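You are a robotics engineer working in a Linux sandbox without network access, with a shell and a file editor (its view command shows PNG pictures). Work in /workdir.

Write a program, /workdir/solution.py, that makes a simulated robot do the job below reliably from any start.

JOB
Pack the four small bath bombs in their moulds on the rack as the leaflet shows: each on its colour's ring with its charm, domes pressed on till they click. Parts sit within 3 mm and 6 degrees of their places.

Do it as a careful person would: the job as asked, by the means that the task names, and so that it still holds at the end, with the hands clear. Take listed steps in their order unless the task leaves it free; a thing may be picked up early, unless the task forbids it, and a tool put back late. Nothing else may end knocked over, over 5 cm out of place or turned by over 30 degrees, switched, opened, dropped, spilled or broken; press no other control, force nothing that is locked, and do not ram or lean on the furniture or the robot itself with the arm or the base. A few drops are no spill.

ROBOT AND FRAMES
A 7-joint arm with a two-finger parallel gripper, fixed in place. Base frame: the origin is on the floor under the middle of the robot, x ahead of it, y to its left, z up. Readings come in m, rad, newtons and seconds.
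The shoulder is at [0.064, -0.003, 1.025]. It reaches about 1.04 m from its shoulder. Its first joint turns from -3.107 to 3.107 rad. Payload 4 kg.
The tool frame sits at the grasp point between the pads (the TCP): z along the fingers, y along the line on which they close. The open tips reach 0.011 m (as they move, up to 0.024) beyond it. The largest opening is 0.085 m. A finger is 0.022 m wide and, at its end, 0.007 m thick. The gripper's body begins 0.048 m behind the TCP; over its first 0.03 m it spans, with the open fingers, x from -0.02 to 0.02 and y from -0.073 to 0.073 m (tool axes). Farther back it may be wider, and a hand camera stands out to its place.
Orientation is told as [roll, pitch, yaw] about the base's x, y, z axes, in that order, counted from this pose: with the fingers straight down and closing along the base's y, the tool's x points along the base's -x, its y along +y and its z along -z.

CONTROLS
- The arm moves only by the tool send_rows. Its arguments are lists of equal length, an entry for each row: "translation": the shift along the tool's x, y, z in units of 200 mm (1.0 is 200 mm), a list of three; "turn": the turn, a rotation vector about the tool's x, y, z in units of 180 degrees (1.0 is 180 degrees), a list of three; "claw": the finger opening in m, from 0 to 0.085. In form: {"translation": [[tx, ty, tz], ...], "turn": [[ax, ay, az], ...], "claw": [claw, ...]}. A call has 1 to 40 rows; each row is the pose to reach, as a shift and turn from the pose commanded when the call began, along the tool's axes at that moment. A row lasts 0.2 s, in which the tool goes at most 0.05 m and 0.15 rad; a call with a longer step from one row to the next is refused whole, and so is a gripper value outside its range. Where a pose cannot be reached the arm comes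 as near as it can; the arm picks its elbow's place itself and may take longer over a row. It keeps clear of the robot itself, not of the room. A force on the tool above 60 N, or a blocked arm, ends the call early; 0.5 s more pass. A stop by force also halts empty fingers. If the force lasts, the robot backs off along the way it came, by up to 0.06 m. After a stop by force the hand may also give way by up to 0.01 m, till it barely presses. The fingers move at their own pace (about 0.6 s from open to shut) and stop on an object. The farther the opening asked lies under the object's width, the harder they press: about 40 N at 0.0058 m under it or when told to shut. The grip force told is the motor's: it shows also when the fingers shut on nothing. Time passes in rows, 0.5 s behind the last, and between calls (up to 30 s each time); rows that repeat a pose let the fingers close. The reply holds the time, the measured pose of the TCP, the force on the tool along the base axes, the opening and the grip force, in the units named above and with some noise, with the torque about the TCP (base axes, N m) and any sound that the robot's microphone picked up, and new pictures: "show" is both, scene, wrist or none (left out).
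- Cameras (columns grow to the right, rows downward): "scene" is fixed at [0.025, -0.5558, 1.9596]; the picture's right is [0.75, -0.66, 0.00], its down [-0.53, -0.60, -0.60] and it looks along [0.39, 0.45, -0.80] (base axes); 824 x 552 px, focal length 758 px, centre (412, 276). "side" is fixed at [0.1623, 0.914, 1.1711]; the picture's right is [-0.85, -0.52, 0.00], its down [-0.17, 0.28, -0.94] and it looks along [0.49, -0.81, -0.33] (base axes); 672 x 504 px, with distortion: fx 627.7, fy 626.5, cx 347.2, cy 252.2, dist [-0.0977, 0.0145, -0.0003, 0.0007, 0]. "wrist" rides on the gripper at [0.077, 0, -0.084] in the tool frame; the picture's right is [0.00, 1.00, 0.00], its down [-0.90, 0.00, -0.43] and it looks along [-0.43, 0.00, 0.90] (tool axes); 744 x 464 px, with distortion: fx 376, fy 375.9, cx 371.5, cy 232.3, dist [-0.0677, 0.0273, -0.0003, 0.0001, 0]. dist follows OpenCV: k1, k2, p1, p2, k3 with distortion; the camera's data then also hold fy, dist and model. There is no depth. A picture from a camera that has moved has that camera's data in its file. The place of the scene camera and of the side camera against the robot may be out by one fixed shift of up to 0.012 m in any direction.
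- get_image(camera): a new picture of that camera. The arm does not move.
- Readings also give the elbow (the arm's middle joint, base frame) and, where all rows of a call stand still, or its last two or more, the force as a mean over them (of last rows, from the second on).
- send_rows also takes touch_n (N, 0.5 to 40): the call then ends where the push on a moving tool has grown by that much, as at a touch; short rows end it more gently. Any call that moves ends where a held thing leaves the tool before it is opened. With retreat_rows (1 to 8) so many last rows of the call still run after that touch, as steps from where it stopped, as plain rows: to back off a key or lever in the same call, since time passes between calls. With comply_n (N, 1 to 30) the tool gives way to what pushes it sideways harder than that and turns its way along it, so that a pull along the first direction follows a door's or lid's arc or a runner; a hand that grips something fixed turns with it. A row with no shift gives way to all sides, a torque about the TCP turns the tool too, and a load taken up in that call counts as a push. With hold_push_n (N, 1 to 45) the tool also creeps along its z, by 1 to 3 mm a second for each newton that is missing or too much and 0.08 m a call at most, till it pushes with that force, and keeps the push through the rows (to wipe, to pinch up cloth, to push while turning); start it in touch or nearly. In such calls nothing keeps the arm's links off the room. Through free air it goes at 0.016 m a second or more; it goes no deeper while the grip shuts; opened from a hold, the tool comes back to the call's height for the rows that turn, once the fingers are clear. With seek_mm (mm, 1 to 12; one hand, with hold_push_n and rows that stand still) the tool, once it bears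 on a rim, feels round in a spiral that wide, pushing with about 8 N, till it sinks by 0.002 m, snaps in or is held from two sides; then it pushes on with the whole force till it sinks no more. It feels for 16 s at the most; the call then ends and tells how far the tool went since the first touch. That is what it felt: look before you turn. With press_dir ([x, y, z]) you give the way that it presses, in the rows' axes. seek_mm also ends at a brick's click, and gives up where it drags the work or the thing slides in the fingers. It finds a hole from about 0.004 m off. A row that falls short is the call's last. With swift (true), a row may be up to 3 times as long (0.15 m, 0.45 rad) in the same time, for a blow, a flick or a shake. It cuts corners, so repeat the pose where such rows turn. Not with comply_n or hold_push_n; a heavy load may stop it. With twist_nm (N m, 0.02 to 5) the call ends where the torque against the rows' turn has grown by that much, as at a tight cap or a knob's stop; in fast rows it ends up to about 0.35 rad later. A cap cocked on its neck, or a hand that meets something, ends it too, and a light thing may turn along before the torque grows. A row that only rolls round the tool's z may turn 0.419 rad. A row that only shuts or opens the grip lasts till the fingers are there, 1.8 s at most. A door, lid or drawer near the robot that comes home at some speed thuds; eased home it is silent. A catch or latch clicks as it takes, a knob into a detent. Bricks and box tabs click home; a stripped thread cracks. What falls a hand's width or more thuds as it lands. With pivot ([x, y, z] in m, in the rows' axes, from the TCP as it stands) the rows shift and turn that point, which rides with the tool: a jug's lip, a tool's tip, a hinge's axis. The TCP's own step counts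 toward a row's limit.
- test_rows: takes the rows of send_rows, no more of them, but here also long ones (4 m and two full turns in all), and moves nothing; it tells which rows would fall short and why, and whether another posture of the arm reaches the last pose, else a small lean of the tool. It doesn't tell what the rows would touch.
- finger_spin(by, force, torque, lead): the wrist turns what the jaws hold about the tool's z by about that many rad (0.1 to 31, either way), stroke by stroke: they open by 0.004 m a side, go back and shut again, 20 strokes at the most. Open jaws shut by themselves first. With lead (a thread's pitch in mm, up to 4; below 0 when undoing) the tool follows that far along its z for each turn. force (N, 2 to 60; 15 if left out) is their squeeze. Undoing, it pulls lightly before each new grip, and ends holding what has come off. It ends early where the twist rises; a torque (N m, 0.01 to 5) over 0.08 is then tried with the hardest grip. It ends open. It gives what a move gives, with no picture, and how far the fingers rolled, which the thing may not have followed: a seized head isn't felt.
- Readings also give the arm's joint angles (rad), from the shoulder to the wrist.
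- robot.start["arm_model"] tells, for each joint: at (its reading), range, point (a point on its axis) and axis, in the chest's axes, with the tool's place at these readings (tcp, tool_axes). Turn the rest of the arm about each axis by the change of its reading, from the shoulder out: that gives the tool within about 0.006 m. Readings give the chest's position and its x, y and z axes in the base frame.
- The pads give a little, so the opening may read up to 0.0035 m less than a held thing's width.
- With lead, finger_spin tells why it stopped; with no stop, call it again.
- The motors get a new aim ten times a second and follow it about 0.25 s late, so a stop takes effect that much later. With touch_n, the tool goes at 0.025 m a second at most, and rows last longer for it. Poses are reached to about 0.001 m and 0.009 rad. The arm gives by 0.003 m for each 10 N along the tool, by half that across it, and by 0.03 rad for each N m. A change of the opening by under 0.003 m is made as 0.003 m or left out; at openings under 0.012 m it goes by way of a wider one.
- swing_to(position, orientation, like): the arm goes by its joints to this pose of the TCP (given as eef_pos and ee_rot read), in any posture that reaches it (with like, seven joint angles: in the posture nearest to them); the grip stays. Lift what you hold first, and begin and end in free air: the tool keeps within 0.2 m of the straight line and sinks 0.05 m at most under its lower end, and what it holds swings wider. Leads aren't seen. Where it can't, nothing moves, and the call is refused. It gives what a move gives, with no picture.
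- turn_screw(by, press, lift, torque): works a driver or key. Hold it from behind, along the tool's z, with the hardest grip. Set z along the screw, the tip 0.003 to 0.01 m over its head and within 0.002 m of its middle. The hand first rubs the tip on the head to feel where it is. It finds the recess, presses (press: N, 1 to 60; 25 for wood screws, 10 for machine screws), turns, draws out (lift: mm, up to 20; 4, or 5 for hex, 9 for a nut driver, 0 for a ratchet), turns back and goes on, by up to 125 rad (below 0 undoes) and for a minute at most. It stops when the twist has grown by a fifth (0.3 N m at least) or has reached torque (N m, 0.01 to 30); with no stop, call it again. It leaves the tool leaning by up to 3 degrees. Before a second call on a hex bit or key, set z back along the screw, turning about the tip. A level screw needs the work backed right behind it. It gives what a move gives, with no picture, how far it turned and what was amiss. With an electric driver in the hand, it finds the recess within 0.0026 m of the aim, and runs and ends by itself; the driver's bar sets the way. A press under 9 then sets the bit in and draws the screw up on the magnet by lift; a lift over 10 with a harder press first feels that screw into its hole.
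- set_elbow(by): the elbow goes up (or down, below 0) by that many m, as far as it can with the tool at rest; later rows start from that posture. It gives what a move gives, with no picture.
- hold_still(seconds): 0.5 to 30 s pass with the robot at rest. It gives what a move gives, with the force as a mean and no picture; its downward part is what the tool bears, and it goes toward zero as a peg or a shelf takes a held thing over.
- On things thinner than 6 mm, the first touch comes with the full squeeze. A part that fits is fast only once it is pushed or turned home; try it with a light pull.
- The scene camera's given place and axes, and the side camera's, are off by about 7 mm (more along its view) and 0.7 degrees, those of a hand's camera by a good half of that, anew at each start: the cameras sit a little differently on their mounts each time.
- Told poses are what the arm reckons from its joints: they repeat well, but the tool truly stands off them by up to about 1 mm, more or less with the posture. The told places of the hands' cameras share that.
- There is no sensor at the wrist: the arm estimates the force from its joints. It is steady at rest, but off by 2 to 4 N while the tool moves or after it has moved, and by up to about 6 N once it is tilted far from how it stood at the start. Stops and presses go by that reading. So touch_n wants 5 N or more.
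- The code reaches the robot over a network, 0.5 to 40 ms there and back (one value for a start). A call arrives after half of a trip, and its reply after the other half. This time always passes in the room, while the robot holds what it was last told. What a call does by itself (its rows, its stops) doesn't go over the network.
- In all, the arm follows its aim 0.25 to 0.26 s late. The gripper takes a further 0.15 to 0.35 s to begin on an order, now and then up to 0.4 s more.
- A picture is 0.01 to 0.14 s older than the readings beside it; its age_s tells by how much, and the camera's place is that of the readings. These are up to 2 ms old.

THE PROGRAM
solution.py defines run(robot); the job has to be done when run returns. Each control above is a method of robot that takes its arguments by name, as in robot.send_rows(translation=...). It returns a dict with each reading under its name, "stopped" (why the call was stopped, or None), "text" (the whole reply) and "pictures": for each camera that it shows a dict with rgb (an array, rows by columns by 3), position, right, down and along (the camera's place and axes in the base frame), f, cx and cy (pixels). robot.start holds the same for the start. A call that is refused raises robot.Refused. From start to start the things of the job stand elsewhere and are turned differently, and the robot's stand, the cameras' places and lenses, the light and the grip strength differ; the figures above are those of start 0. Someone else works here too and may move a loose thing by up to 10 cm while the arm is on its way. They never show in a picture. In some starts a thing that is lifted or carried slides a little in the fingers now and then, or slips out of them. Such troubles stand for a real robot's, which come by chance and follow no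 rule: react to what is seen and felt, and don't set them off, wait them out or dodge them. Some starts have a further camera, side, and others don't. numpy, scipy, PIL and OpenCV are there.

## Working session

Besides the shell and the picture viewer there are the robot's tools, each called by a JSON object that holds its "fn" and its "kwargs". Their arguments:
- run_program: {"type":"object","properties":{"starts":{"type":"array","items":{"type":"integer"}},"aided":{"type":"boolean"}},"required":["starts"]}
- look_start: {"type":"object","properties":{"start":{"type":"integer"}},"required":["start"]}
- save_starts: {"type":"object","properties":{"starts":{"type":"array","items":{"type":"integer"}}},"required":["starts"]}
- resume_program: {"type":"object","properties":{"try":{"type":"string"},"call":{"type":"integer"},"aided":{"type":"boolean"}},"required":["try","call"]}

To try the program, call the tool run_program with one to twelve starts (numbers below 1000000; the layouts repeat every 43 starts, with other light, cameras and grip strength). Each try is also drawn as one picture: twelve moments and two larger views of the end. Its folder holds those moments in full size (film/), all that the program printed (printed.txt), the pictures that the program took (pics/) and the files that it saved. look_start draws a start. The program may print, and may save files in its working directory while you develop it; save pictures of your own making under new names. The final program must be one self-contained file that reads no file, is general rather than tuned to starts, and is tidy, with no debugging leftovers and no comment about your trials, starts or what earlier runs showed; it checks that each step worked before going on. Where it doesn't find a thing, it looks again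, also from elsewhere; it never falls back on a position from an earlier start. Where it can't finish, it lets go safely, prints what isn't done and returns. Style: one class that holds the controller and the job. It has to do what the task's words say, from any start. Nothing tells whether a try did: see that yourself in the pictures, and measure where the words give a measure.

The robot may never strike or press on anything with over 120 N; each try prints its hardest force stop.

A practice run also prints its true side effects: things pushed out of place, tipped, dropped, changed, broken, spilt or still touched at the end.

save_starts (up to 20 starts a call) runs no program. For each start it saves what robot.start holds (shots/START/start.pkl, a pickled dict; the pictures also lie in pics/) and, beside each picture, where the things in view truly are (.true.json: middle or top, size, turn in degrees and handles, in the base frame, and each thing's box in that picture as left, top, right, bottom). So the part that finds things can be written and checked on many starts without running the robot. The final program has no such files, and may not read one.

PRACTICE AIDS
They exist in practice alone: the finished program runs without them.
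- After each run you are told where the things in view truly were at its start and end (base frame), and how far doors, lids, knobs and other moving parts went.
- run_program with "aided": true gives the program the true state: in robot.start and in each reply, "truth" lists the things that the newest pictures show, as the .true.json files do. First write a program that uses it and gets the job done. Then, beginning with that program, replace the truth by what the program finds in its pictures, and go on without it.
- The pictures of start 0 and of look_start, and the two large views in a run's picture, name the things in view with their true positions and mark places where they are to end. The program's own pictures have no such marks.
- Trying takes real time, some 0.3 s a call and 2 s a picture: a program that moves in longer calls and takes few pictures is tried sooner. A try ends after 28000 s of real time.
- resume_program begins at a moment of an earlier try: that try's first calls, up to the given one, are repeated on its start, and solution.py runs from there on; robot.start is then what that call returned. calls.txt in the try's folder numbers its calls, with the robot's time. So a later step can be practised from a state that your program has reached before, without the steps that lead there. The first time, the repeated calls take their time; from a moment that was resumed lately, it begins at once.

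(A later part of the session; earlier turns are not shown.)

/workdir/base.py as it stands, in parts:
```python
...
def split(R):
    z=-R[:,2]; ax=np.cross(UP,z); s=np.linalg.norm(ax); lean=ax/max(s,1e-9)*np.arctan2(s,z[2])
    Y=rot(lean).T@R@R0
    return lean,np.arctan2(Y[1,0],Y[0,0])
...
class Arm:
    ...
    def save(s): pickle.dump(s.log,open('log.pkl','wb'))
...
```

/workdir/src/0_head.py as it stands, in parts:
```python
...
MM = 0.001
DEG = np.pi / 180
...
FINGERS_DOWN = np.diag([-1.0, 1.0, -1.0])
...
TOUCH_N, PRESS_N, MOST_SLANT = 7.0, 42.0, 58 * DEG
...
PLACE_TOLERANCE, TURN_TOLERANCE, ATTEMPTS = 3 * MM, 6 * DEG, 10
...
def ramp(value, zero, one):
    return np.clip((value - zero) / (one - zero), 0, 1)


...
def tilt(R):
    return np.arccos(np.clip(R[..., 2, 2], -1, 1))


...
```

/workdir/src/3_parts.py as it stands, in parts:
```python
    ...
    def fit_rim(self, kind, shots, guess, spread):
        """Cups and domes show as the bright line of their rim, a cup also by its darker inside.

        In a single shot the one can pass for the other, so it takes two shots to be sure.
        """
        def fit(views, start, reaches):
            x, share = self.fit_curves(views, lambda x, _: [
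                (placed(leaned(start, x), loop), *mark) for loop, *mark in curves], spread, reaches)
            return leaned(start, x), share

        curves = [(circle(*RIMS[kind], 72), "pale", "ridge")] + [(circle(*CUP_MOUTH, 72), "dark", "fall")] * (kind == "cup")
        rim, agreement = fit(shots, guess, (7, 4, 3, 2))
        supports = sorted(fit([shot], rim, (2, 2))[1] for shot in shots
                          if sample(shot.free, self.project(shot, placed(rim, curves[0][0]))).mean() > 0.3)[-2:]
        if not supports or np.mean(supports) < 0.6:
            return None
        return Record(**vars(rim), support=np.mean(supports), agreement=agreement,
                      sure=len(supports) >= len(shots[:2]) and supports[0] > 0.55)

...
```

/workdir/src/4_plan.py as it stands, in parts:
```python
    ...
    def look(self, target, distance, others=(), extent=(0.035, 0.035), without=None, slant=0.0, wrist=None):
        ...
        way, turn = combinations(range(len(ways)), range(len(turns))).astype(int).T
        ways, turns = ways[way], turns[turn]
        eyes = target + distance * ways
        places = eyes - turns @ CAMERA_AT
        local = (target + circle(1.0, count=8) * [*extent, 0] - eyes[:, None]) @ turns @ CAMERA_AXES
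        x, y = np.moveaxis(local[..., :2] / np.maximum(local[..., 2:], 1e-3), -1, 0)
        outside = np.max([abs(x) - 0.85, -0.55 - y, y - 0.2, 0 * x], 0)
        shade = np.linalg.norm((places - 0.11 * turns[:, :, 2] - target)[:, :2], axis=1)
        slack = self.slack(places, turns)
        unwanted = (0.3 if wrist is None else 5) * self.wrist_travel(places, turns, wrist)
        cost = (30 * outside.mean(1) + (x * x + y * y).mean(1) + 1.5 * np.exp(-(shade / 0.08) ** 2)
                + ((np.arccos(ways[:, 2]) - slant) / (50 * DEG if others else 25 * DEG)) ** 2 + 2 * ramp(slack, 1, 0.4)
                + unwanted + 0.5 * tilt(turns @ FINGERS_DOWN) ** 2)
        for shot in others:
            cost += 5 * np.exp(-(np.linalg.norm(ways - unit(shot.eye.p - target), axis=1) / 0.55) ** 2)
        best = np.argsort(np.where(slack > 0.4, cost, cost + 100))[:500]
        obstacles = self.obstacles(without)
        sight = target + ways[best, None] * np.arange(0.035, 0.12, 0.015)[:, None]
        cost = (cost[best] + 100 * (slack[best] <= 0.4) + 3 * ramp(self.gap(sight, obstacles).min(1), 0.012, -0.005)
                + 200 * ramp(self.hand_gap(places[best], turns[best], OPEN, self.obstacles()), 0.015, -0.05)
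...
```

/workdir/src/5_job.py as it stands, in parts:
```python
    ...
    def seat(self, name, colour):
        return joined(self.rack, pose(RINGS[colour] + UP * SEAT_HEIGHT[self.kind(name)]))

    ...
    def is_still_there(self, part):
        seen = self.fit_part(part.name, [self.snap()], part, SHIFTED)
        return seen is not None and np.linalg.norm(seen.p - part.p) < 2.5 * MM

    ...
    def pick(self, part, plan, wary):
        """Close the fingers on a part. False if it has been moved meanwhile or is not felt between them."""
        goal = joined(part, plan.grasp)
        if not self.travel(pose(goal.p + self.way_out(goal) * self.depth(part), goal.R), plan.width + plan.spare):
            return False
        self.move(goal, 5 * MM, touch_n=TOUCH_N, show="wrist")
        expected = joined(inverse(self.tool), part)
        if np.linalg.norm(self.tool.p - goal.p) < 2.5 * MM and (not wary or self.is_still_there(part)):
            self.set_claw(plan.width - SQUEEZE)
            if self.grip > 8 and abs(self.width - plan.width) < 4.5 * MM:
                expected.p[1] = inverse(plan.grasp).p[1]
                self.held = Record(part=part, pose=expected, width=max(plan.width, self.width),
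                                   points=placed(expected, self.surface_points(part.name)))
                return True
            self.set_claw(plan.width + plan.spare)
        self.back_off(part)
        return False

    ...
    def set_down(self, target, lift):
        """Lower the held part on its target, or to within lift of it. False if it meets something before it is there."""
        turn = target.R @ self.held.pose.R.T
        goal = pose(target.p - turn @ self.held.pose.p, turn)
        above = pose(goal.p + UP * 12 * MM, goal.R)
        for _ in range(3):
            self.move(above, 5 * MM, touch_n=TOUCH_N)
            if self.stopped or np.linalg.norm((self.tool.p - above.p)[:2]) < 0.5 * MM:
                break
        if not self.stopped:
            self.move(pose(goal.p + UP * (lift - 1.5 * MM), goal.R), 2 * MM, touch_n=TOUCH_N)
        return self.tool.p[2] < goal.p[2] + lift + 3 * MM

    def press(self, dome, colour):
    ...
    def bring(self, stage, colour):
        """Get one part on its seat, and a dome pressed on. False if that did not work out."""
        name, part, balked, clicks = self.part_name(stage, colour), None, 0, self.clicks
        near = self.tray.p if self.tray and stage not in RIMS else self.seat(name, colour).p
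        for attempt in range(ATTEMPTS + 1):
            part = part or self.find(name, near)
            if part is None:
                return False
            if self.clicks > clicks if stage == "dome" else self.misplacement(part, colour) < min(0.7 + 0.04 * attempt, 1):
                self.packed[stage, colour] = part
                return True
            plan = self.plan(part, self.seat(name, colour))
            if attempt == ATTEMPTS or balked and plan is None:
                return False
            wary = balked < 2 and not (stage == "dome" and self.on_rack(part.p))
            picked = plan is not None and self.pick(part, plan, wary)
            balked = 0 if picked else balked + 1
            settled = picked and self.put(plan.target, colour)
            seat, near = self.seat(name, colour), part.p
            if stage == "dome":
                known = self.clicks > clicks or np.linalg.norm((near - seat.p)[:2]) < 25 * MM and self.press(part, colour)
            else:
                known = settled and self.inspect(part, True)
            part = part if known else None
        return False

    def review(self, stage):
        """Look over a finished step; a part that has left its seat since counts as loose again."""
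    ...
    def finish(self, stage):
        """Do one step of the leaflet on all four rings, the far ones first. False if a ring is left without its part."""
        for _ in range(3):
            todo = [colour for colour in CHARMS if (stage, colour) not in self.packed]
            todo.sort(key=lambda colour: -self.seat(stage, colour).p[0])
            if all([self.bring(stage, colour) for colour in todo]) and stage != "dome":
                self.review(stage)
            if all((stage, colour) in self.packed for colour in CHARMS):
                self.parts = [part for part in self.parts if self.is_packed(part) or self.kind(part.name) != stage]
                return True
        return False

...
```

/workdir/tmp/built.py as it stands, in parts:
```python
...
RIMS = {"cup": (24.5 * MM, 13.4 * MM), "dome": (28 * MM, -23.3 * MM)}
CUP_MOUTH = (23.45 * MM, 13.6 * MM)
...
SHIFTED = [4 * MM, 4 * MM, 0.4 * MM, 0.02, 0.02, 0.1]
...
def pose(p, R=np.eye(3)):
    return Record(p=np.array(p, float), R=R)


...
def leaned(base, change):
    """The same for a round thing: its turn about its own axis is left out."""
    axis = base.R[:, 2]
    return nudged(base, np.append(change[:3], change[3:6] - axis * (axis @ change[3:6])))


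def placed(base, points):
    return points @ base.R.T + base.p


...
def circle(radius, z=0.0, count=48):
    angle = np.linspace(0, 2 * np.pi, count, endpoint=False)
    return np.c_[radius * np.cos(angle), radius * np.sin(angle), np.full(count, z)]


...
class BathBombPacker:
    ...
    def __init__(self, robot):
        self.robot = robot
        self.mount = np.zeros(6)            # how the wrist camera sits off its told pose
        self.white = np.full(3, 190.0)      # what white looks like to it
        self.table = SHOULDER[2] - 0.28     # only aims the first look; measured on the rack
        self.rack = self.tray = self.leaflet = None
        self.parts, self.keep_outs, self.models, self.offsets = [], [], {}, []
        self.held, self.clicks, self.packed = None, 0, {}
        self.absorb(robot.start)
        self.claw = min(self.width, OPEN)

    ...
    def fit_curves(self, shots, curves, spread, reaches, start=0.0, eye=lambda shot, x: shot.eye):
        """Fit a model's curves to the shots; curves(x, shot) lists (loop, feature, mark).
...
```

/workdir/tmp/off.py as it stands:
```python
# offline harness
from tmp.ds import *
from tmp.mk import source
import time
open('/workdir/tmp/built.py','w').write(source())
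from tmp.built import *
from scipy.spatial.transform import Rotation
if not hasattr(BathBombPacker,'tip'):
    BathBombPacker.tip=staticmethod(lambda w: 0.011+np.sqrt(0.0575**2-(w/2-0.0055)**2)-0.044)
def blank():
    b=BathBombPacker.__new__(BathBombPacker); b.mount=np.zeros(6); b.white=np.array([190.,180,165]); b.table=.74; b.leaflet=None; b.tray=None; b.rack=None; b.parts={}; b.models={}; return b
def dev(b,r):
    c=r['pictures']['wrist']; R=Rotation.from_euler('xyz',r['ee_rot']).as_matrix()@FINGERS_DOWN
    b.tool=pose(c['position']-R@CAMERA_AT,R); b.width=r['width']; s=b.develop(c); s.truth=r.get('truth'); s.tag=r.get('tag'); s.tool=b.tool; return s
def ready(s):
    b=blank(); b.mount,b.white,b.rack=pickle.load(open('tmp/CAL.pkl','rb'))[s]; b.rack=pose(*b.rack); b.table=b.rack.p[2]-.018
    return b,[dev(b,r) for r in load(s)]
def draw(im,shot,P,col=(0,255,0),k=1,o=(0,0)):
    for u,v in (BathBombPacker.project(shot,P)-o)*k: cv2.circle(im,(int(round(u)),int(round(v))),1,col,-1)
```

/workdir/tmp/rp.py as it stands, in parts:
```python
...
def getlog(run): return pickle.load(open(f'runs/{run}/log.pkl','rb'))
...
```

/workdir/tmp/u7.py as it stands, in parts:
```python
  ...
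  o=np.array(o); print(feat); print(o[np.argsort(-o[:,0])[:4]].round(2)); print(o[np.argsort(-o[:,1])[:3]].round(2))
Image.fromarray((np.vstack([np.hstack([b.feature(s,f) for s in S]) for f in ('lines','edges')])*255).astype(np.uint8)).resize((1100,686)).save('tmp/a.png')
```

{"fn": "run_program", "kwargs": {"starts": [21,20,23,24], "aided": true}}

```text
start 21: the program ran to its end; ended at 1071 s after 345 calls; force stops 0; side effects: none; picture: runs/020_start21/film.png
truly, at the start (base frame, m): mould rack middle [0.667, -0.052, 0.749], turned -89.0 degrees; mould cup middle [0.569, -0.21, 0.758], turned -90.0 degrees; small pink bath ball middle [0.606, 0.185, 0.767], turned -89.0 degrees; red heart charm middle [0.554, 0.358, 0.755], turned -156.0 degrees; mould cup middle [0.569, -0.297, 0.758], turned -90.0 degrees; small yellow bath ball middle [0.603, 0.333, 0.767], turned -89.0 degrees; purple flower charm middle [0.54, 0.186, 0.756], turned -89.0 degrees; mould cup middle [0.569, -0.384, 0.758], turned -90.0 degrees; small green bath ball middle [0.607, 0.111, 0.767], turned -89.0 degrees; orange star charm middle [0.52, 0.324, 0.755], turned -169.0 degrees; mould cup middle [0.569, -0.471, 0.758], turned -90.0 degrees; small blue bath ball middle [0.604, 0.259, 0.767], turned -89.0 degrees; teal fish charm middle [0.523, 0.136, 0.755], turned 40.0 degrees; mould dome middle [0.655, -0.21, 0.769], turned -90.0 degrees; mould dome middle [0.655, -0.297, 0.769], turned -90.0 degrees; mould dome middle [0.655, -0.384, 0.769], turned -90.0 degrees
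truly, at the end (base frame, m): mould rack middle [0.667, -0.052, 0.749], turned -89.0 degrees; mould cup middle [0.711, -0.094, 0.765], turned 179.0 degrees; small pink bath ball middle [0.709, -0.008, 0.782], turned 30.0 degrees; red heart charm middle [0.708, -0.008, 0.806], turned -82.0 degrees; mould cup middle [0.71, -0.007, 0.765], turned 164.0 degrees; small yellow bath ball middle [0.712, -0.094, 0.782], turned -165.0 degrees; purple flower charm middle [0.712, -0.094, 0.806], turned 30.0 degrees; mould cup middle [0.626, -0.096, 0.765], turned 180.0 degrees; small green bath ball middle [0.624, -0.009, 0.782], turned 32.0 degrees; orange star charm middle [0.625, -0.008, 0.806], turned -17.0 degrees; mould cup middle [0.624, -0.01, 0.765], turned -179.0 degrees; small blue bath ball middle [0.626, -0.095, 0.782], turned 105.0 degrees; teal fish charm middle [0.626, -0.096, 0.806], turned -92.0 degrees; mould dome middle [0.711, -0.094, 0.797], turned 44.0 degrees; mould dome middle [0.669, -0.055, 0.785], turned -62.0 degrees; mould dome middle [0.71, -0.007, 0.797], turned 15.0 degrees
7] t0 none
317   963 stock [586.7,449.8,739.3] tray [578.2,221.1,749.3]
319   972 stock [766.7,-50.2,739.3] tray [578.2,221.1,749.3]
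321   981   fallen None none cpu 5.8
321   981   inspect False 2 dome [604.2,-15.2,764.3] t0.0 | err [-64.8,39.8,-20.7] t114 none
323   994 stock [606.7,-550.2,739.3] tray [578.2,221.1,749.3]
325  1000 stock [766.7,-300.2,739.3] tray [578.2,221.1,749.3]
325  1000 !! FAILED dome green
325  1000 BRING dome green
327  1006 stock [622.2,-7.9,739.3] tray [578.2,221.1,749.3]
329  1013 stock [636.2,-340.0,739.3] tray [578.2,221.1,749.3]
331  1021 stock [606.2,220.0,739.3] tray [576.9,221.3,749.3]
333  1029 stock [606.2,-50.0,739.3] tray [576.9,221.3,749.3]
335  1039 stock [586.2,450.0,739.3] tray [578.5,221.5,749.3]
337  1046 stock [766.2,-50.0,739.3] tray [578.5,221.5,749.3]
339  1053 stock [606.2,-550.0,739.3] tray [578.5,221.5,749.3]
341  1060 stock [766.2,-300.0,739.3] tray [578.5,221.5,749.3]
341  1060 !! FAILED dome green
341  1060   home
345  1071     claw 85.0 85.3 0.1
Not done: dome on the green ring
EVENTS
 85   251   ! lost pink ball [709.5,-7.0,857.4]
116   340   misplacement pink ball 0.73 [-1.3,-1.7,0.3] 0.8
133   393   plan cost 41.9 w 16.0 spare 14.0 lean 1->45 seated False lift 6.0 cpu 0.5
145   423   plan cost 32.0 w 24.8 spare 14.0 lean 10->38 seated False lift 0 cpu 0.8
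197   567   misplacement heart 0.74 [-0.6,-2.0,-0.8] 4.7
222   628   ! lost dome [708.2,-7.3,895.2]
224   635   fallen None none cpu 6.0
224   635   inspect False 2 dome [704.0,-31.4,769.3] t0.0 | err [41.0,29.6,-15.7] t114 none
226   646 stock [704.0,-31.4,739.3] tray [578.1,221.1,749.3]
252   713   set down False [-0.0,-0.7,22.6]
254   718   set down False [0.2,-1.5,19.6]
258   725   set down False [-0.6,-0.3,11.4]
261   731   set down False [0.1,-0.7,11.5]
266   739   set down False [0.3,0.2,5.2]
281   774 stock [622.1,-8.7,739.3] tray [578.1,221.1,749.3]
283   786   fallen None none cpu 5.9
283   786   inspect False 2 dome [859.6,3.8,782.3] t0.0 | err [149.6,10.8,-14.7] t0 none
285   799 stock [635.9,-340.8,739.3] tray [578.1,221.1,749.3]
287   807 stock [605.9,219.2,739.3] tray [577.0,221.2,749.3]
289   815 stock [605.9,-50.8,739.3] tray [577.0,221.2,749.3]
291   828   fallen None none cpu 6.0
291   828   inspect False 2 dome [818.4,-8.3,775.3] t0.0 | err [108.4,-1.3,-21.7] t0 none
293   841 stock [585.9,449.2,739.3] tray [577.9,221.2,749.3]
295   851 stock [765.9,-50.8,739.3] tray [577.9,221.2,749.3]
packed 15 calls 346 pics 194 time 1071.4

start 20: the program ran to its end; ended at 771 s after 285 calls; force stops 0; side effects: none; picture: runs/020_start20/film.png
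truly, at the start (base frame, m): mould rack middle [0.662, -0.002, 0.749], turned -91.0 degrees; mould cup middle [0.569, -0.16, 0.758], turned -90.0 degrees; small pink bath ball middle [0.611, 0.228, 0.767], turned -88.0 degrees; red heart charm middle [0.525, 0.264, 0.755], turned -61.0 degrees; mould cup middle [0.569, -0.247, 0.758], turned -90.0 degrees; small yellow bath ball middle [0.606, 0.376, 0.767], turned -88.0 degrees; purple flower charm middle [0.527, 0.217, 0.755], turned 151.0 degrees; mould cup middle [0.569, -0.334, 0.758], turned -90.0 degrees; small green bath ball middle [0.613, 0.154, 0.767], turned -88.0 degrees; orange star charm middle [0.541, 0.365, 0.756], turned -88.0 degrees; mould cup middle [0.569, -0.421, 0.758], turned -90.0 degrees; small blue bath ball middle [0.608, 0.302, 0.767], turned -88.0 degrees; teal fish charm middle [0.547, 0.161, 0.756], turned -88.0 degrees; mould dome middle [0.655, -0.16, 0.769], turned -90.0 degrees; mould dome middle [0.655, -0.247, 0.769], turned -90.0 degrees; mould dome middle [0.655, -0.334, 0.769], turned -90.0 degrees
truly, at the end (base frame, m): mould rack middle [0.662, -0.002, 0.749], turned -91.0 degrees; mould cup middle [0.705, 0.041, 0.765], turned -180.0 degrees; small pink bath ball middle [0.705, 0.041, 0.782], turned 32.0 degrees; red heart charm middle [0.705, 0.041, 0.806], turned -90.0 degrees; mould cup middle [0.705, -0.046, 0.765], turned -180.0 degrees; small yellow bath ball middle [0.706, -0.046, 0.782], turned 106.0 degrees; purple flower charm middle [0.706, -0.046, 0.806], turned 151.0 degrees; mould cup middle [0.62, 0.042, 0.765], turned -180.0 degrees; small green bath ball middle [0.62, 0.041, 0.782], turned 31.0 degrees; orange star charm middle [0.619, 0.041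, 0.806], turned 53.0 degrees; mould cup middle [0.619, -0.044, 0.765], turned 178.0 degrees; small blue bath ball middle [0.62, -0.043, 0.782], turned 88.0 degrees; teal fish charm middle [0.62, -0.044, 0.806], turned -90.0 degrees; mould dome middle [0.705, 0.041, 0.797], turned -60.0 degrees; mould dome middle [0.705, -0.046, 0.797], turned -180.0 degrees; mould dome middle [0.62, 0.042, 0.797], turned -30.0 degrees
.1 -0.2  1.4]
255   707     guarded free [-0.2,-0.1,0.6] [-1.1 -0.2  1.8]
255   707   set down True [-0.2,-0.1,-0.9]
256   709     claw 67.0 66.8 0.0
259   715     guarded free [-0.2,-0.6,-0.6] [ 0.5 -0.4  1. ]
260   717     guarded TOUCH [0.9,0.1,7.9] [ 0.5 -1.1  1.4]
260   717   feel -0.1 [0.9,0.1,-0.1] lean 0 [ 0.5 -1.1  1.4]
262   719     guarded free [0.4,-0.1,3.8] [-2.7  0.4 12.9]
263   720      heard: snap
263   720     guarded free [0.7,-0.1,3.0] [-2.3  0.9 19.8]
264   722   press True 1
264   722 BRING dome blue
266   729   inspect True 2 dome [654.7,-420.8,768.4] t0.2 | err [-50.3,-374.8,-28.6] t0 support=0.95 agreement=0.94 sure=1.00 n0
266   729   plan cost 0.3 w 58.0 spare 14.0 lean 7->8 seated True lift 0.0 cpu 0.1
268   735     guarded free [0.1,0.4,-0.3] [ 0.1 -1.1  1.2]
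268   735   at grasp True [0.1,-0.2,-0.1] support=0.96 agreement=0.96 sure=1.00 n0 dome [654.7,-420.8,768.4] t0.2 | err [-50.3,-374.8,-28.6] t0
269   737     claw 52.5 56.8 13.6
270   741   in hand [-0.0,0.0,1.1] 0.4 support=0.80 agreement=0.77 sure=1.00 n0 dome [619.8,-44.5,856.1] t0.8 | err [-85.2,1.5,59.1] t0
271   744     guarded free [-0.0,-0.0,-0.9] [ 0.1 -0.7  1.3]
272   746     guarded free [0.2,0.4,0.9] [ 0.5 -0.3  2.3]
272   746   set down True [0.2,0.4,-0.6]
273   748     claw 67.0 67.3 0.0
276   754     guarded free [-1.0,0.0,-0.6] [ 0.4 -0.2  2. ]
277   756     guarded TOUCH [1.6,0.2,7.9] [-0.5 -0.2  3.3]
277   756   feel -0.1 [1.6,0.2,-0.1] lean 0 [-0.5 -0.2  3.3]
279   758     guarded free [0.4,-0.1,3.8] [-0.6  0.7 14. ]
280   759      heard: snap
280   759     guarded free [0.3,0.0,3.0] [-1.4  1.2 19.5]
281   761   press True 1
281   761   home
285   771     claw 85.0 85.3 0.1
All four bath bombs are packed.
EVENTS
113   322   ! lost blue ball [613.6,85.5,865.9]
115   328   inspect False 2 blue ball [612.9,110.4,769.2] t0.0 | err [1.9,-160.6,3.2] t97 none
117   336 stock [612.9,110.4,739.2] tray [582.1,263.3,749.2]
119   345   plan cost 24.4 w 46.0 spare 14.0 lean 41->52 seated False lift 0 cpu 0.1
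134   388   ! lost blue ball [618.3,-44.7,855.1]
136   394   misplacement blue ball 0.72 [0.9,1.7,1.0] 1.0
138   400   misplacement blue ball 0.82 [1.0,2.0,1.1] 1.3
140   406   misplacement blue ball 0.77 [1.2,1.9,-0.5] 1.5
175   504   ! lost star [592.4,142.4,839.1]
178   514   inspect False 3 star [586.9,166.8,769.2] t0.0 y0 | err [-51.1,-27.2,17.2] t43 y-1 none
180   520 stock [586.9,166.8,739.2] tray [582.0,262.7,749.2]
packed 16 calls 286 pics 137 time 770.7

start 23: the program ran to its end; ended at 1604 s after 471 calls; force stops 0; side effects: none; picture: runs/020_start23/film.png
truly, at the start (base frame, m): mould rack middle [0.536, -0.047, 0.749], turned -89.0 degrees; mould cup middle [0.469, -0.21, 0.758], turned -90.0 degrees; small pink bath ball middle [0.506, 0.171, 0.767], turned -89.0 degrees; red heart charm middle [0.438, 0.241, 0.756], turned -89.0 degrees; mould cup middle [0.469, -0.297, 0.758], turned -90.0 degrees; small yellow bath ball middle [0.503, 0.319, 0.767], turned -89.0 degrees; purple flower charm middle [0.44, 0.173, 0.756], turned -89.0 degrees; mould cup middle [0.467, -0.408, 0.758], turned 7.0 degrees; small green bath ball middle [0.507, 0.097, 0.767], turned -89.0 degrees; orange star charm middle [0.427, 0.345, 0.753], turned 170.0 degrees; mould cup middle [0.447, -0.493, 0.758], turned -155.0 degrees; small blue bath ball middle [0.504, 0.245, 0.767], turned -89.0 degrees; teal fish charm middle [0.424, 0.079, 0.754], turned -21.0 degrees; mould dome middle [0.555, -0.21, 0.769], turned -90.0 degrees; mould dome middle [0.555, -0.297, 0.769], turned -90.0 degrees; mould dome middle [0.555, -0.384, 0.769], turned -90.0 degrees
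truly, at the end (base frame, m): mould rack middle [0.536, -0.047, 0.749], turned -89.0 degrees; mould cup middle [0.58, -0.089, 0.765], turned 135.0 degrees; small pink bath ball middle [0.58, -0.004, 0.782], turned 32.0 degrees; red heart charm middle [0.579, -0.003, 0.806], turned -90.0 degrees; mould cup middle [0.579, -0.004, 0.765], turned -124.0 degrees; small yellow bath ball middle [0.58, -0.089, 0.782], turned 107.0 degrees; purple flower charm middle [0.579, -0.09, 0.806], turned 90.0 degrees; mould cup middle [0.494, -0.091, 0.765], turned -83.0 degrees; small green bath ball middle [0.492, -0.004, 0.782], turned 62.0 degrees; orange star charm middle [0.426, -0.101, 0.748], turned -152.0 degrees; mould cup middle [0.493, -0.005, 0.765], turned -125.0 degrees; small blue bath ball middle [0.494, -0.09, 0.782], turned -73.0 degrees; teal fish charm middle [0.494, -0.091, 0.806], turned -90.0 degrees; mould dome middle [0.555, -0.21, 0.769], turned -90.0 degrees; mould dome middle [0.555, -0.297, 0.769], turned -90.0 degrees; mould dome middle [0.555, -0.384, 0.769], turned -90.0 degrees
45 seated False lift 3.0 cpu 1.9
456  1549     guarded TOUCH [-0.5,-0.4,9.7] [-1.4 -4.1  1.2]
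457  1551   ! pick failed star
460  1563   inspect True 3 star [427.1,-103.3,748.0] t179.0 y11 | err [1.1,-2.3,0.0] t180 y-152 misfit=0.39 support=0.92 lead=0.65 sure=1.00 n3
460  1563   plan cost 57.0 w 23.9 spare 7.0 lean 46->53 seated False lift 3.0 cpu 1.6
463  1573     guarded TOUCH [0.4,-0.6,9.3] [-0.9 -3.5  1.9]
464  1574   ! pick failed star
467  1587   inspect True 3 star [427.2,-103.3,748.8] t178.4 y-72 | err [1.2,-2.3,0.8] t180 y-152 misfit=0.44 support=0.94 lead=0.61 sure=1.00 n3
467  1587   plan cost 56.3 w 23.9 spare 7.0 lean 46->53 seated False lift 3.0 cpu 1.9
467  1587 !! FAILED charm green
467  1587   home
471  1604     claw 85.0 85.3 0.0
Not done: charm on the green ring, dome on the pink ring, dome on the yellow ring, dome on the green ring, dome on the blue ring
EVENTS
 20    80   at grasp False None none cup [469.6,-210.1,758.2] t0.6 | err [0.6,-0.1,0.2] t0
 21    82   ! pick failed cup
 39   134   ! lost cup [552.2,-78.3,822.5]
 41   139   fallen cup [530.3,-149.0,765.7] t30.8 | err [0.3,-1.0,-0.3] t30 support=0.88 agreement=0.87 sure=1
 64   210   home
105   353   misplacement pink ball 0.93 [0.4,-1.3,1.2] 5.6
161   538   ! lost heart [563.8,17.5,851.9]
164   548   inspect False 3 heart [551.5,39.2,769.8] t0.0 y0 | err [71.5,-32.8,17.8] t180 y-135 none
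166   556 stock [551.5,39.2,739.8] tray [479.8,208.1,749.8]
169   567   plan cost 61.2 w 23.7 spare 7.0 lean 46->45 seated False lift 6.0 cpu 2.2
183   616   at grasp False None none heart [498.2,112.1,750.6] t58.8 y-49 | err [1.2,0.1,-0.4] t61 y-29
184   618   ! pick failed heart
197   653   misplacement heart 12.46 [0.9,-0.3,0.6] 74.8
228   747   ! lost star [461.6,157.7,827.4]
231   768   inspect False 3 star [456.9,182.3,769.8] t0.0 y0 | err [-43.1,86.3,17.8] t180 y-85 none
233   774 stock [456.9,182.3,739.8] tray [479.9,206.4,749.8]
236   784   plan cost 55.6 w 24.2 spare 14.0 lean 54->46 seated False lift 3.0 cpu 2.8
253   845   ! lost star [499.4,14.5,855.2]
256   865   inspect False 3 star [498.6,39.4,769.8] t0.0 y0 | err [72.6,140.4,21.8] t180 y-152 none
258   872 stock [498.6,39.4,739.8] tray [479.9,206.4,749.8]
261   888   plan cost 56.4 w 24.0 spare 7.0 lean 44->53 seated False lift 3.0 cpu 1.9
264   902   ! pick failed star
268   916   plan cost 56.5 w 24.0 spare 7.0 lean 46->53 seated False lift 3.0 cpu 2.0
272   927   ! pick failed star
packed 11 calls 472 pics 262 time 1604.3

start 24: the program ran to its end; ended at 2613 s after 948 calls; force stops 0; side effects: none; picture: runs/020_start24/film.png
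truly, at the start (base frame, m): mould rack middle [0.61, -0.102, 0.749], turned -86.0 degrees; mould cup middle [0.519, -0.26, 0.758], turned -90.0 degrees; small pink bath ball middle [0.554, 0.132, 0.767], turned -93.0 degrees; red heart charm middle [0.491, 0.206, 0.756], turned -93.0 degrees; mould cup middle [0.519, -0.347, 0.758], turned -90.0 degrees; small yellow bath ball middle [0.561, 0.28, 0.767], turned -93.0 degrees; purple flower charm middle [0.472, 0.156, 0.755], turned 21.0 degrees; mould cup middle [0.519, -0.434, 0.758], turned -90.0 degrees; small green bath ball middle [0.551, 0.058, 0.767], turned -93.0 degrees; orange star charm middle [0.496, 0.274, 0.756], turned -93.0 degrees; mould cup middle [0.519, -0.521, 0.758], turned -90.0 degrees; small blue bath ball middle [0.558, 0.206, 0.767], turned -93.0 degrees; teal fish charm middle [0.485, 0.07, 0.756], turned -93.0 degrees; mould dome middle [0.605, -0.26, 0.769], turned -90.0 degrees; mould dome middle [0.605, -0.347, 0.769], turned -90.0 degrees; mould dome middle [0.605, -0.434, 0.769], turned -90.0 degrees
truly, at the end (base frame, m): mould rack middle [0.61, -0.102, 0.749], turned -86.0 degrees; mould cup middle [0.657, -0.142, 0.765], turned -175.0 degrees; small pink bath ball middle [0.65, -0.056, 0.782], turned 31.0 degrees; red heart charm middle [0.649, -0.056, 0.806], turned -88.0 degrees; mould cup middle [0.65, -0.056, 0.765], turned -175.0 degrees; small yellow bath ball middle [0.657, -0.142, 0.782], turned 30.0 degrees; purple flower charm middle [0.656, -0.142, 0.806], turned -87.0 degrees; mould cup middle [0.57, -0.148, 0.765], turned -177.0 degrees; small green bath ball middle [0.564, -0.06, 0.782], turned -162.0 degrees; orange star charm middle [0.562, -0.06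, 0.806], turned 59.0 degrees; mould cup middle [0.564, -0.061, 0.765], turned -177.0 degrees; small blue bath ball middle [0.57, -0.147, 0.782], turned 31.0 degrees; teal fish charm middle [0.57, -0.147, 0.806], turned -87.0 degrees; mould dome middle [0.657, -0.142, 0.797], turned -101.0 degrees; mould dome middle [0.609, -0.09, 0.784], turned -16.0 degrees; mould dome middle [0.605, -0.434, 0.769], turned -90.0 degrees
4  2574     claw 72.0 72.4 0.0
935  2577   ! pick failed dome
937  2582   inspect True 2 dome [616.1,-102.5,829.1] t16.0 | err [7.1,-12.5,45.1] t164 support=0.97 agreement=0.98 sure=1.00 n0
937  2582   plan cost 0.4 w 58.0 spare 14.0 lean 9->8 seated True lift 0.0 cpu 0.4
939  2589     guarded free [0.3,0.4,-0.7] [ 4.1 -1.9 -1. ]
940  2590     claw 52.5 52.4 0.0
941  2592     claw 72.0 72.4 0.2
942  2595   ! pick failed dome
944  2600   inspect True 2 dome [616.2,-102.3,829.0] t16.2 | err [7.2,-12.3,45.0] t164 support=0.96 agreement=0.96 sure=1.00 n0
944  2600   plan cost 0.4 w 58.0 spare 14.0 lean 9->8 seated True lift 0.0 cpu 0.5
944  2600 !! FAILED dome green
944  2600   home
948  2613     claw 85.0 85.1 0.0
Not done: dome on the pink ring, dome on the green ring, dome on the blue ring
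EVENTS
115   340   ! lost green ball [556.0,15.3,824.4]
118   349   plan cost 43.7 w 46.0 spare 14.0 lean 43->45 seated False lift 0 cpu 0.4
122   363   ! lost green ball [553.0,59.5,828.5]
124   368   inspect False 2 green ball [568.8,74.5,769.5] t0.0 | err [49.8,-19.5,2.5] t90 none
126   377 stock [568.8,74.5,739.5] tray [529.9,169.3,749.5]
128   388   plan cost 31.7 w 46.0 spare 14.0 lean 36->33 seated False lift 0 cpu 0.3
132   404   ! lost green ball [529.9,83.9,831.2]
134   410   inspect False 2 green ball [511.8,101.2,769.5] t0.0 | err [-29.2,61.2,1.5] t168 none
136   416 stock [511.8,101.2,739.5] tray [530.4,169.3,749.5]
142   447   at grasp False [1.1,-2.2,-1.4] support=0.60 sure=1.00 n0 green ball [541.5,39.1,767.9] t86.3 | err
143   449   ! pick failed green ball
145   457   plan cost 23.5 w 46.0 spare 14.0 lean 54->45 seated False lift 0 cpu 0.1
147   465   at grasp False [-0.5,-2.5,-0.6] support=0.71 sure=1.00 n0 green ball [541.4,38.3,767.0] t97.3 | er
148   467   ! pick failed green ball
151   478   plan cost 47.2 w 46.0 spare 14.0 lean 52->45 seated False lift 0 cpu 0.8
156   498   set down False [-6.6,12.0,21.6]
162   518   plan cost 22.6 w 46.0 spare 14.0 lean 45->45 seated False lift 0 cpu 0.1
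166   537   ! lost green ball [545.1,82.3,834.5]
168   543   inspect False 2 green ball [531.9,84.5,769.5] t0.0 | err [-6.1,43.5,2.5] t180 none
170   551 stock [531.9,84.5,739.5] tray [530.4,169.4,749.5]
185   596   misplacement green ball 17.0 [1.3,1.4,1.2] 102.0
185   596   plan cost 34.1 w 46.0 spare 14.0 lean 13->46 seated False lift 0 cpu 0.2
191   618   set down False [-0.1,-0.1,18.4]
195   629   ! no plan green ball
packed 13 calls 949 pics 446 time 2612.7
```

```bash
cd /workdir && sed -n '/^ \(19\|20\|21\|6[0-6]\) /p;/^26[1-4] /p' runs/020_start23/printed.txt | cut -c1-170 | head -30; python - <<'E'
from tmp.rp import *
L=getlog('020_start23')
for k in (62,63,64): print(k,L[k][0],L[k][2].get('text','')[:300].replace('\n',' | '))
a=[pic('020_start23',L,k) for k in (20,263)]
L=getlog('020_start21'); a+=[pic('020_start21',L,223)]
L=getlog('020_start24'); a+=[pic('020_start24',L,943)]
Image.fromarray(np.vstack([np.hstack(a[:2]),np.hstack(a[2:])])).resize((1190,742)).save('tmp/a.png')
E
```

```text
 20    80     guarded free [-0.5,0.2,-0.2] [-0.3 -1.1 -0.9]
 20    80   at grasp False None none cup [469.6,-210.1,758.2] t0.6 | err [0.6,-0.1,0.2] t0
 21    82   ! pick failed cup
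 60   194     claw 66.0 65.9 0.1
 63   207   inspect True 2 cup [495.3,-92.3,764.8] t0.8 | err [1.3,-1.3,-0.2] t0 support=0.99 agreement=0.82 sure=1.00 n0
 63   207   misplacement cup 0.33 [1.0,-0.0,-0.0] 0.8
 63   207 BRING cup green
 64   210   home
261   888   inspect True 3 star [427.5,-103.3,748.1] t178.9 y-139 | err [1.5,-2.3,0.1] t180 y-152 misfit=0.58 support=0.91 lead=0.66 sure=1.00 n3
261   888   plan cost 56.4 w 24.0 spare 7.0 lean 44->53 seated False lift 3.0 cpu 1.9
263   900     guarded TOUCH [-0.6,-0.2,8.8] [-1.4 -2.8  1.4]
264   902   ! pick failed star
 20    80   at grasp False None none cup [469.6,-210.1,758.2] t0.6 | err [0.6,-0.1,0.2] t0
 21    82   ! pick failed cup
 64   210   home
261   888   plan cost 56.4 w 24.0 spare 7.0 lean 44->53 seated False lift 3.0 cpu 1.9
264   902   ! pick failed star
62 send_rows time: 199.5 | eef_pos: [0.4653, -0.1414, 0.8467] | ee_rot: [0.003, 0.208, -2.099] | ft_force: [0.0, -1.4, -1.2] | mean force: [0.09, -1.37, -1.15] | moment: [0.26, -0.15, 0.15] | width: 0.0853 | grasp_force: 0.0 | joint angles: [-1.182, 0.892, -1.169, 1.866, 0.792, 0.916, 0.75] | elbow: [0.1742, -0.3031, 1.2941] | join
63 send_rows time: 207.4 | eef_pos: [0.4374, -0.005, 0.7936] | ee_rot: [-0.466, 0.372, 1.124] | ft_force: [0.6, 1.2, -1.7] | moment: [-0.36, -0.02, 0.13] | width: 0.0853 | grasp_force: 0.1 | joint angles: [-0.244, 1.025, -1.072, 2.227, 1.527, 1.442, 2.522] | elbow: [0.404, -0.0951, 1.2481] | joints allow a turn about the tool's z
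64 send_rows time: 210.2 | eef_pos: [0.3181, -0.0044, 0.8141] | ee_rot: [-0.466, 0.377, 1.124] | ft_force: [-0.2, 1.4, -1.4] | moment: [-0.31, -0.26, 0.06] | width: 0.0853 | grasp_force: 0.1 | joint angles: [-0.126, 1.279, -1.496, 2.531, 1.279, 1.854, 1.977] | elbow: [0.4559, -0.0621, 1.1521] | out of reach, approached as far as 
```

View /workdir/tmp/a.png

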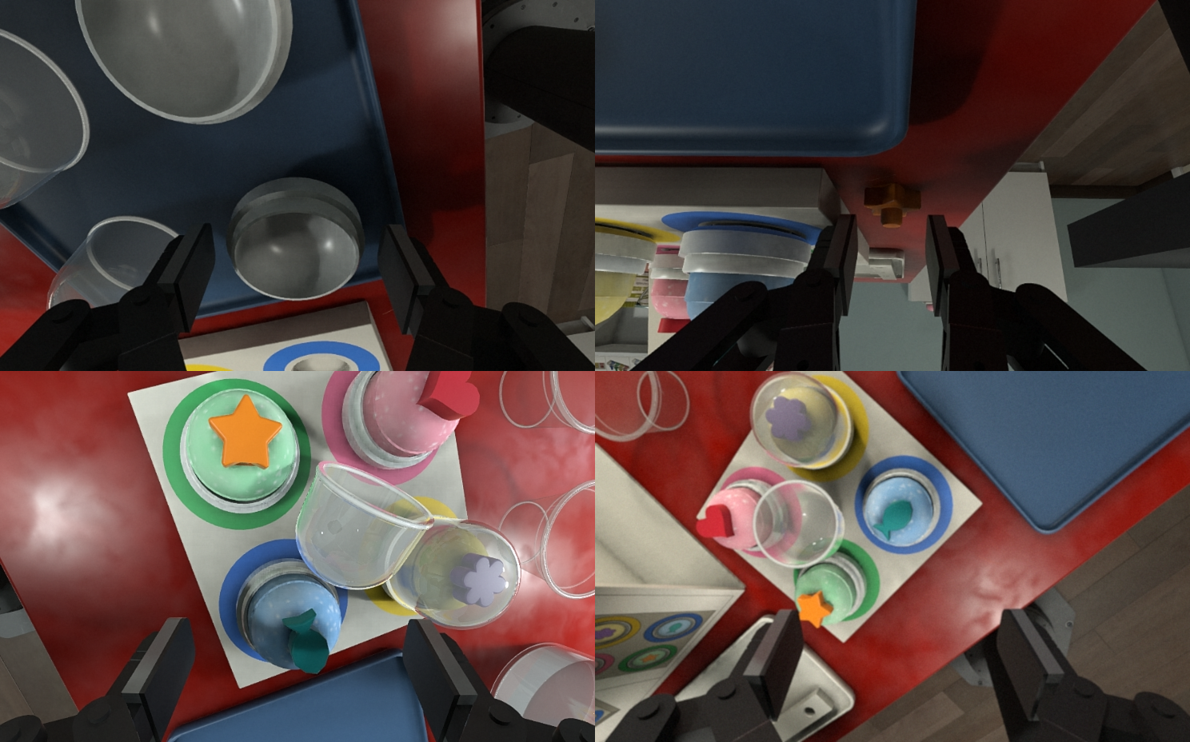

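```bash
cd /workdir && python - <<'E'
from tmp.rp import *
import glob,re
for run in [r.split('/')[-1] for r in sorted(glob.glob('runs/01[67]_*')+glob.glob('runs/020_*'))]:
    L=getlog(run); 
    key=[k for k in L[1][2] if 'joint' in k][0]
    Q=np.array([r[key] for _,_,r in L if key in r]); q3=Q[:,2]
    print(run,key,np.percentile(abs(q3),[50,90,100]).round(2),'short',sum('out of reach' in r.get('text','') for _,_,r in L),'homes',sum(n=='swing_to' for n,_,_ in L),'real slips',[k for k,(_,_,r) in enumerate(L) if 'left the tool' in r.get('text','')])
E
cat > tmp/u8.py <<'E'
from tmp.t11 import *
import glob,re,sys
O={'cup':[],'dome':[]}
for run in [r.split('/')[-1] for r in sorted(glob.glob('runs/01[679]_*')+glob.glob('runs/020_start2[013]'))]:
    for m in re.finditer(r'^ *(\d+) +\d+ +at grasp (\w+) .* (cup|dome) (\[[^\]]*\]) t(\S+) \| err (\[[^\]]*\])',open(f'runs/{run}/printed.txt').read().split('EVENTS')[0],re.M):
        k=int(m[1]); b,S=at(run,[k]); g=pose(np.array(eval(m[4]))/1e3); kind=m[3]
        if float(m[5])>5: continue
        su=[b.fit_curves(S,lambda x,_:[(placed(leaned(g,x),c[0]),)+c[1:]],SHIFTED,(7,4,3,2))[1] for c in ((circle(*RIMS[kind],72),'pale','ridge'),(circle(*CUP_MOUTH,72),'dark','fall'))]
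        f=b.fit_rim(kind,S,g,SHIFTED); O[kind].append(su+[f.support if f else 0])
        if not f or np.linalg.norm(f.p-g.p)>.0025: print(run,k,kind,m[2],m[6],np.round(su,2),f and (f.p-g.p)*1e3)
for n,v in O.items(): print(n,len(v),np.percentile(v,[0,5,10,50],axis=0).round(2))
E
python -m tmp.u8
```

```text
016_start1 joint angles [0.73 1.12 1.32] short 0 homes 2 real slips []
016_start13 joint angles [0.37 1.31 1.49] short 0 homes 2 real slips []
016_start17 joint angles [0.2  0.99 1.36] short 0 homes 2 real slips []
016_start18 joint angles [0.82 1.31 1.65] short 0 homes 2 real slips []
016_start42 joint angles [0.71 1.27 1.44] short 0 homes 2 real slips []
016_start5 joint angles [0.95 1.26 1.5 ] short 0 homes 2 real slips []
017_start10 joint angles [0.88 1.28 1.48] short 0 homes 2 real slips []
017_start15 joint angles [0.74 1.32 1.52] short 0 homes 2 real slips [180]
017_start17 joint angles [0.74 1.22 1.38] short 0 homes 2 real slips [114]
017_start19 joint angles [0.51 1.15 1.6 ] short 0 homes 2 real slips []
017_start21 joint angles [0.95 1.21 1.62] short 0 homes 2 real slips []
017_start26 joint angles [0.58 1.   1.66] short 0 homes 2 real slips [47, 195]
017_start29 joint angles [0.46 1.05 1.45] short 0 homes 2 real slips []
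017_start8 joint angles [0.89 1.21 1.62] short 0 homes 2 real slips []
020_start20 joint angles [0.68 1.21 1.42] short 0 homes 2 real slips []
020_start21 joint angles [0.84 1.31 1.58] short 0 homes 2 real slips []
020_start23 joint angles [0.7  1.26 2.12] short 1 homes 3 real slips []
020_start24 joint angles [0.96 1.2  1.7 ] short 0 homes 2 real slips []
016_start1 35 cup True [-0.2,2.1,0.7] [0.57 0.47] None
019_start16 55 cup False [64.0,-83.2,8.0] [0.07 0.07] None
020_start23 20 cup False [0.6,-0.1,0.2] [0.51 0.53] None
cup 95 [[0.07 0.07 0.  ]
 [0.61 0.61 0.64]
 [0.65 0.65 0.67]
 [0.81 0.82 0.82]]
dome 56 [[0.88 0.08 0.9 ]
 [0.91 0.11 0.92]
 [0.92 0.14 0.93]
 [0.96 0.24 0.96]]
```

```bash
cd /workdir && python - <<'E'
from tmp.ed import sub
sub('src/3_parts.py','np.mean(supports) < 0.6:','np.mean(supports) < 0.5:')
sub('src/4_plan.py','''        slack = self.slack(places, turns)
        slant = tilt(turns @ FINGERS_DOWN)
        return np.where((slack > 0.45) & (slant < MOST_SLANT), (slant / (25 * DEG)) ** 2 + 2 * ramp(slack, 1, 0.45), np.inf)
''','''        """The cost of tool poses: their slant, how near the arm's limits they are, and whether the like was blocked."""
        slack, slant, blocked = self.slack(places, turns), tilt(turns @ FINGERS_DOWN), False
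        for snag in self.snags:
            alike = (turns * snag.R).sum((-2, -1)) > 1 + 2 * np.cos(20 * DEG)
            blocked = blocked | alike & (np.linalg.norm(places - snag.p, axis=-1) < 25 * MM)
        cost = (slant / (25 * DEG)) ** 2 + 2 * ramp(slack, 1, 0.45) + 25 * blocked
        return np.where((slack > 0.45) & (slant < MOST_SLANT), cost, np.inf)
''')
sub('src/0_head.py','''        self.parts, self.keep_outs, self.models, self.offsets = [], [], {}, []
''','''        self.parts, self.keep_outs, self.snags, self.models, self.offsets = [], [], [], {}, []
''')
sub('src/5_job.py','''        if np.linalg.norm(self.tool.p - goal.p) < 2.5 * MM and (not wary or self.is_still_there(part)):
''','''        if np.linalg.norm(self.tool.p - goal.p) > 2.5 * MM:
            self.snags.append(goal)
        elif not wary or self.is_still_there(part):
''','''        return self.tool.p[2] < goal.p[2] + lift + 3 * MM
''','''        blocked = self.tool.p[2] > goal.p[2] + lift + 3 * MM
        self.snags += [goal] * int(blocked)
        return not blocked
''','''            if attempt == ATTEMPTS or balked and plan is None:
''','''            if attempt == ATTEMPTS or balked > (5 if plan else 0):
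''','''        near = self.tray.p if self.tray and stage not in RIMS else self.seat(name, colour).p
''','''        near = self.tray.p if self.tray and stage not in RIMS else self.seat(name, colour).p
        self.snags = []
''','''            if all([self.bring(stage, colour) for colour in todo]) and stage != "dome":
                self.review(stage)
''','''            brought = [self.bring(stage, colour) for colour in todo]
            if not any(brought):
                break
            if all(brought) and stage != "dome":
                self.review(stage)
''')
sub('tmp/off.py','b.models={};','b.models={}; b.snags=[];')
E
python -m tmp.mk dbg; python -m tmp.smoke 020_start20 100 | tail -6
```

```text
1708 lines
AttributeError: 'Debug' object has no attribute 'snags'. Did you mean: 'snap'?

EVENTS

packed 0 calls 9 pics 6 time 23.4
Traceback (most recent call last):
  File "<stdin>", line 14, in <module>
  File "/workdir/tmp/ed.py", line 4, in sub
    assert s.count(a)==1,(p,a,s.count(a)); s=s.replace(a,b)
           ^^^^^^^^^^^^^
AssertionError: ('src/0_head.py', '        self.parts, self.keep_outs, self.models, self.offsets = [], [], {}, []\n', 0)
```

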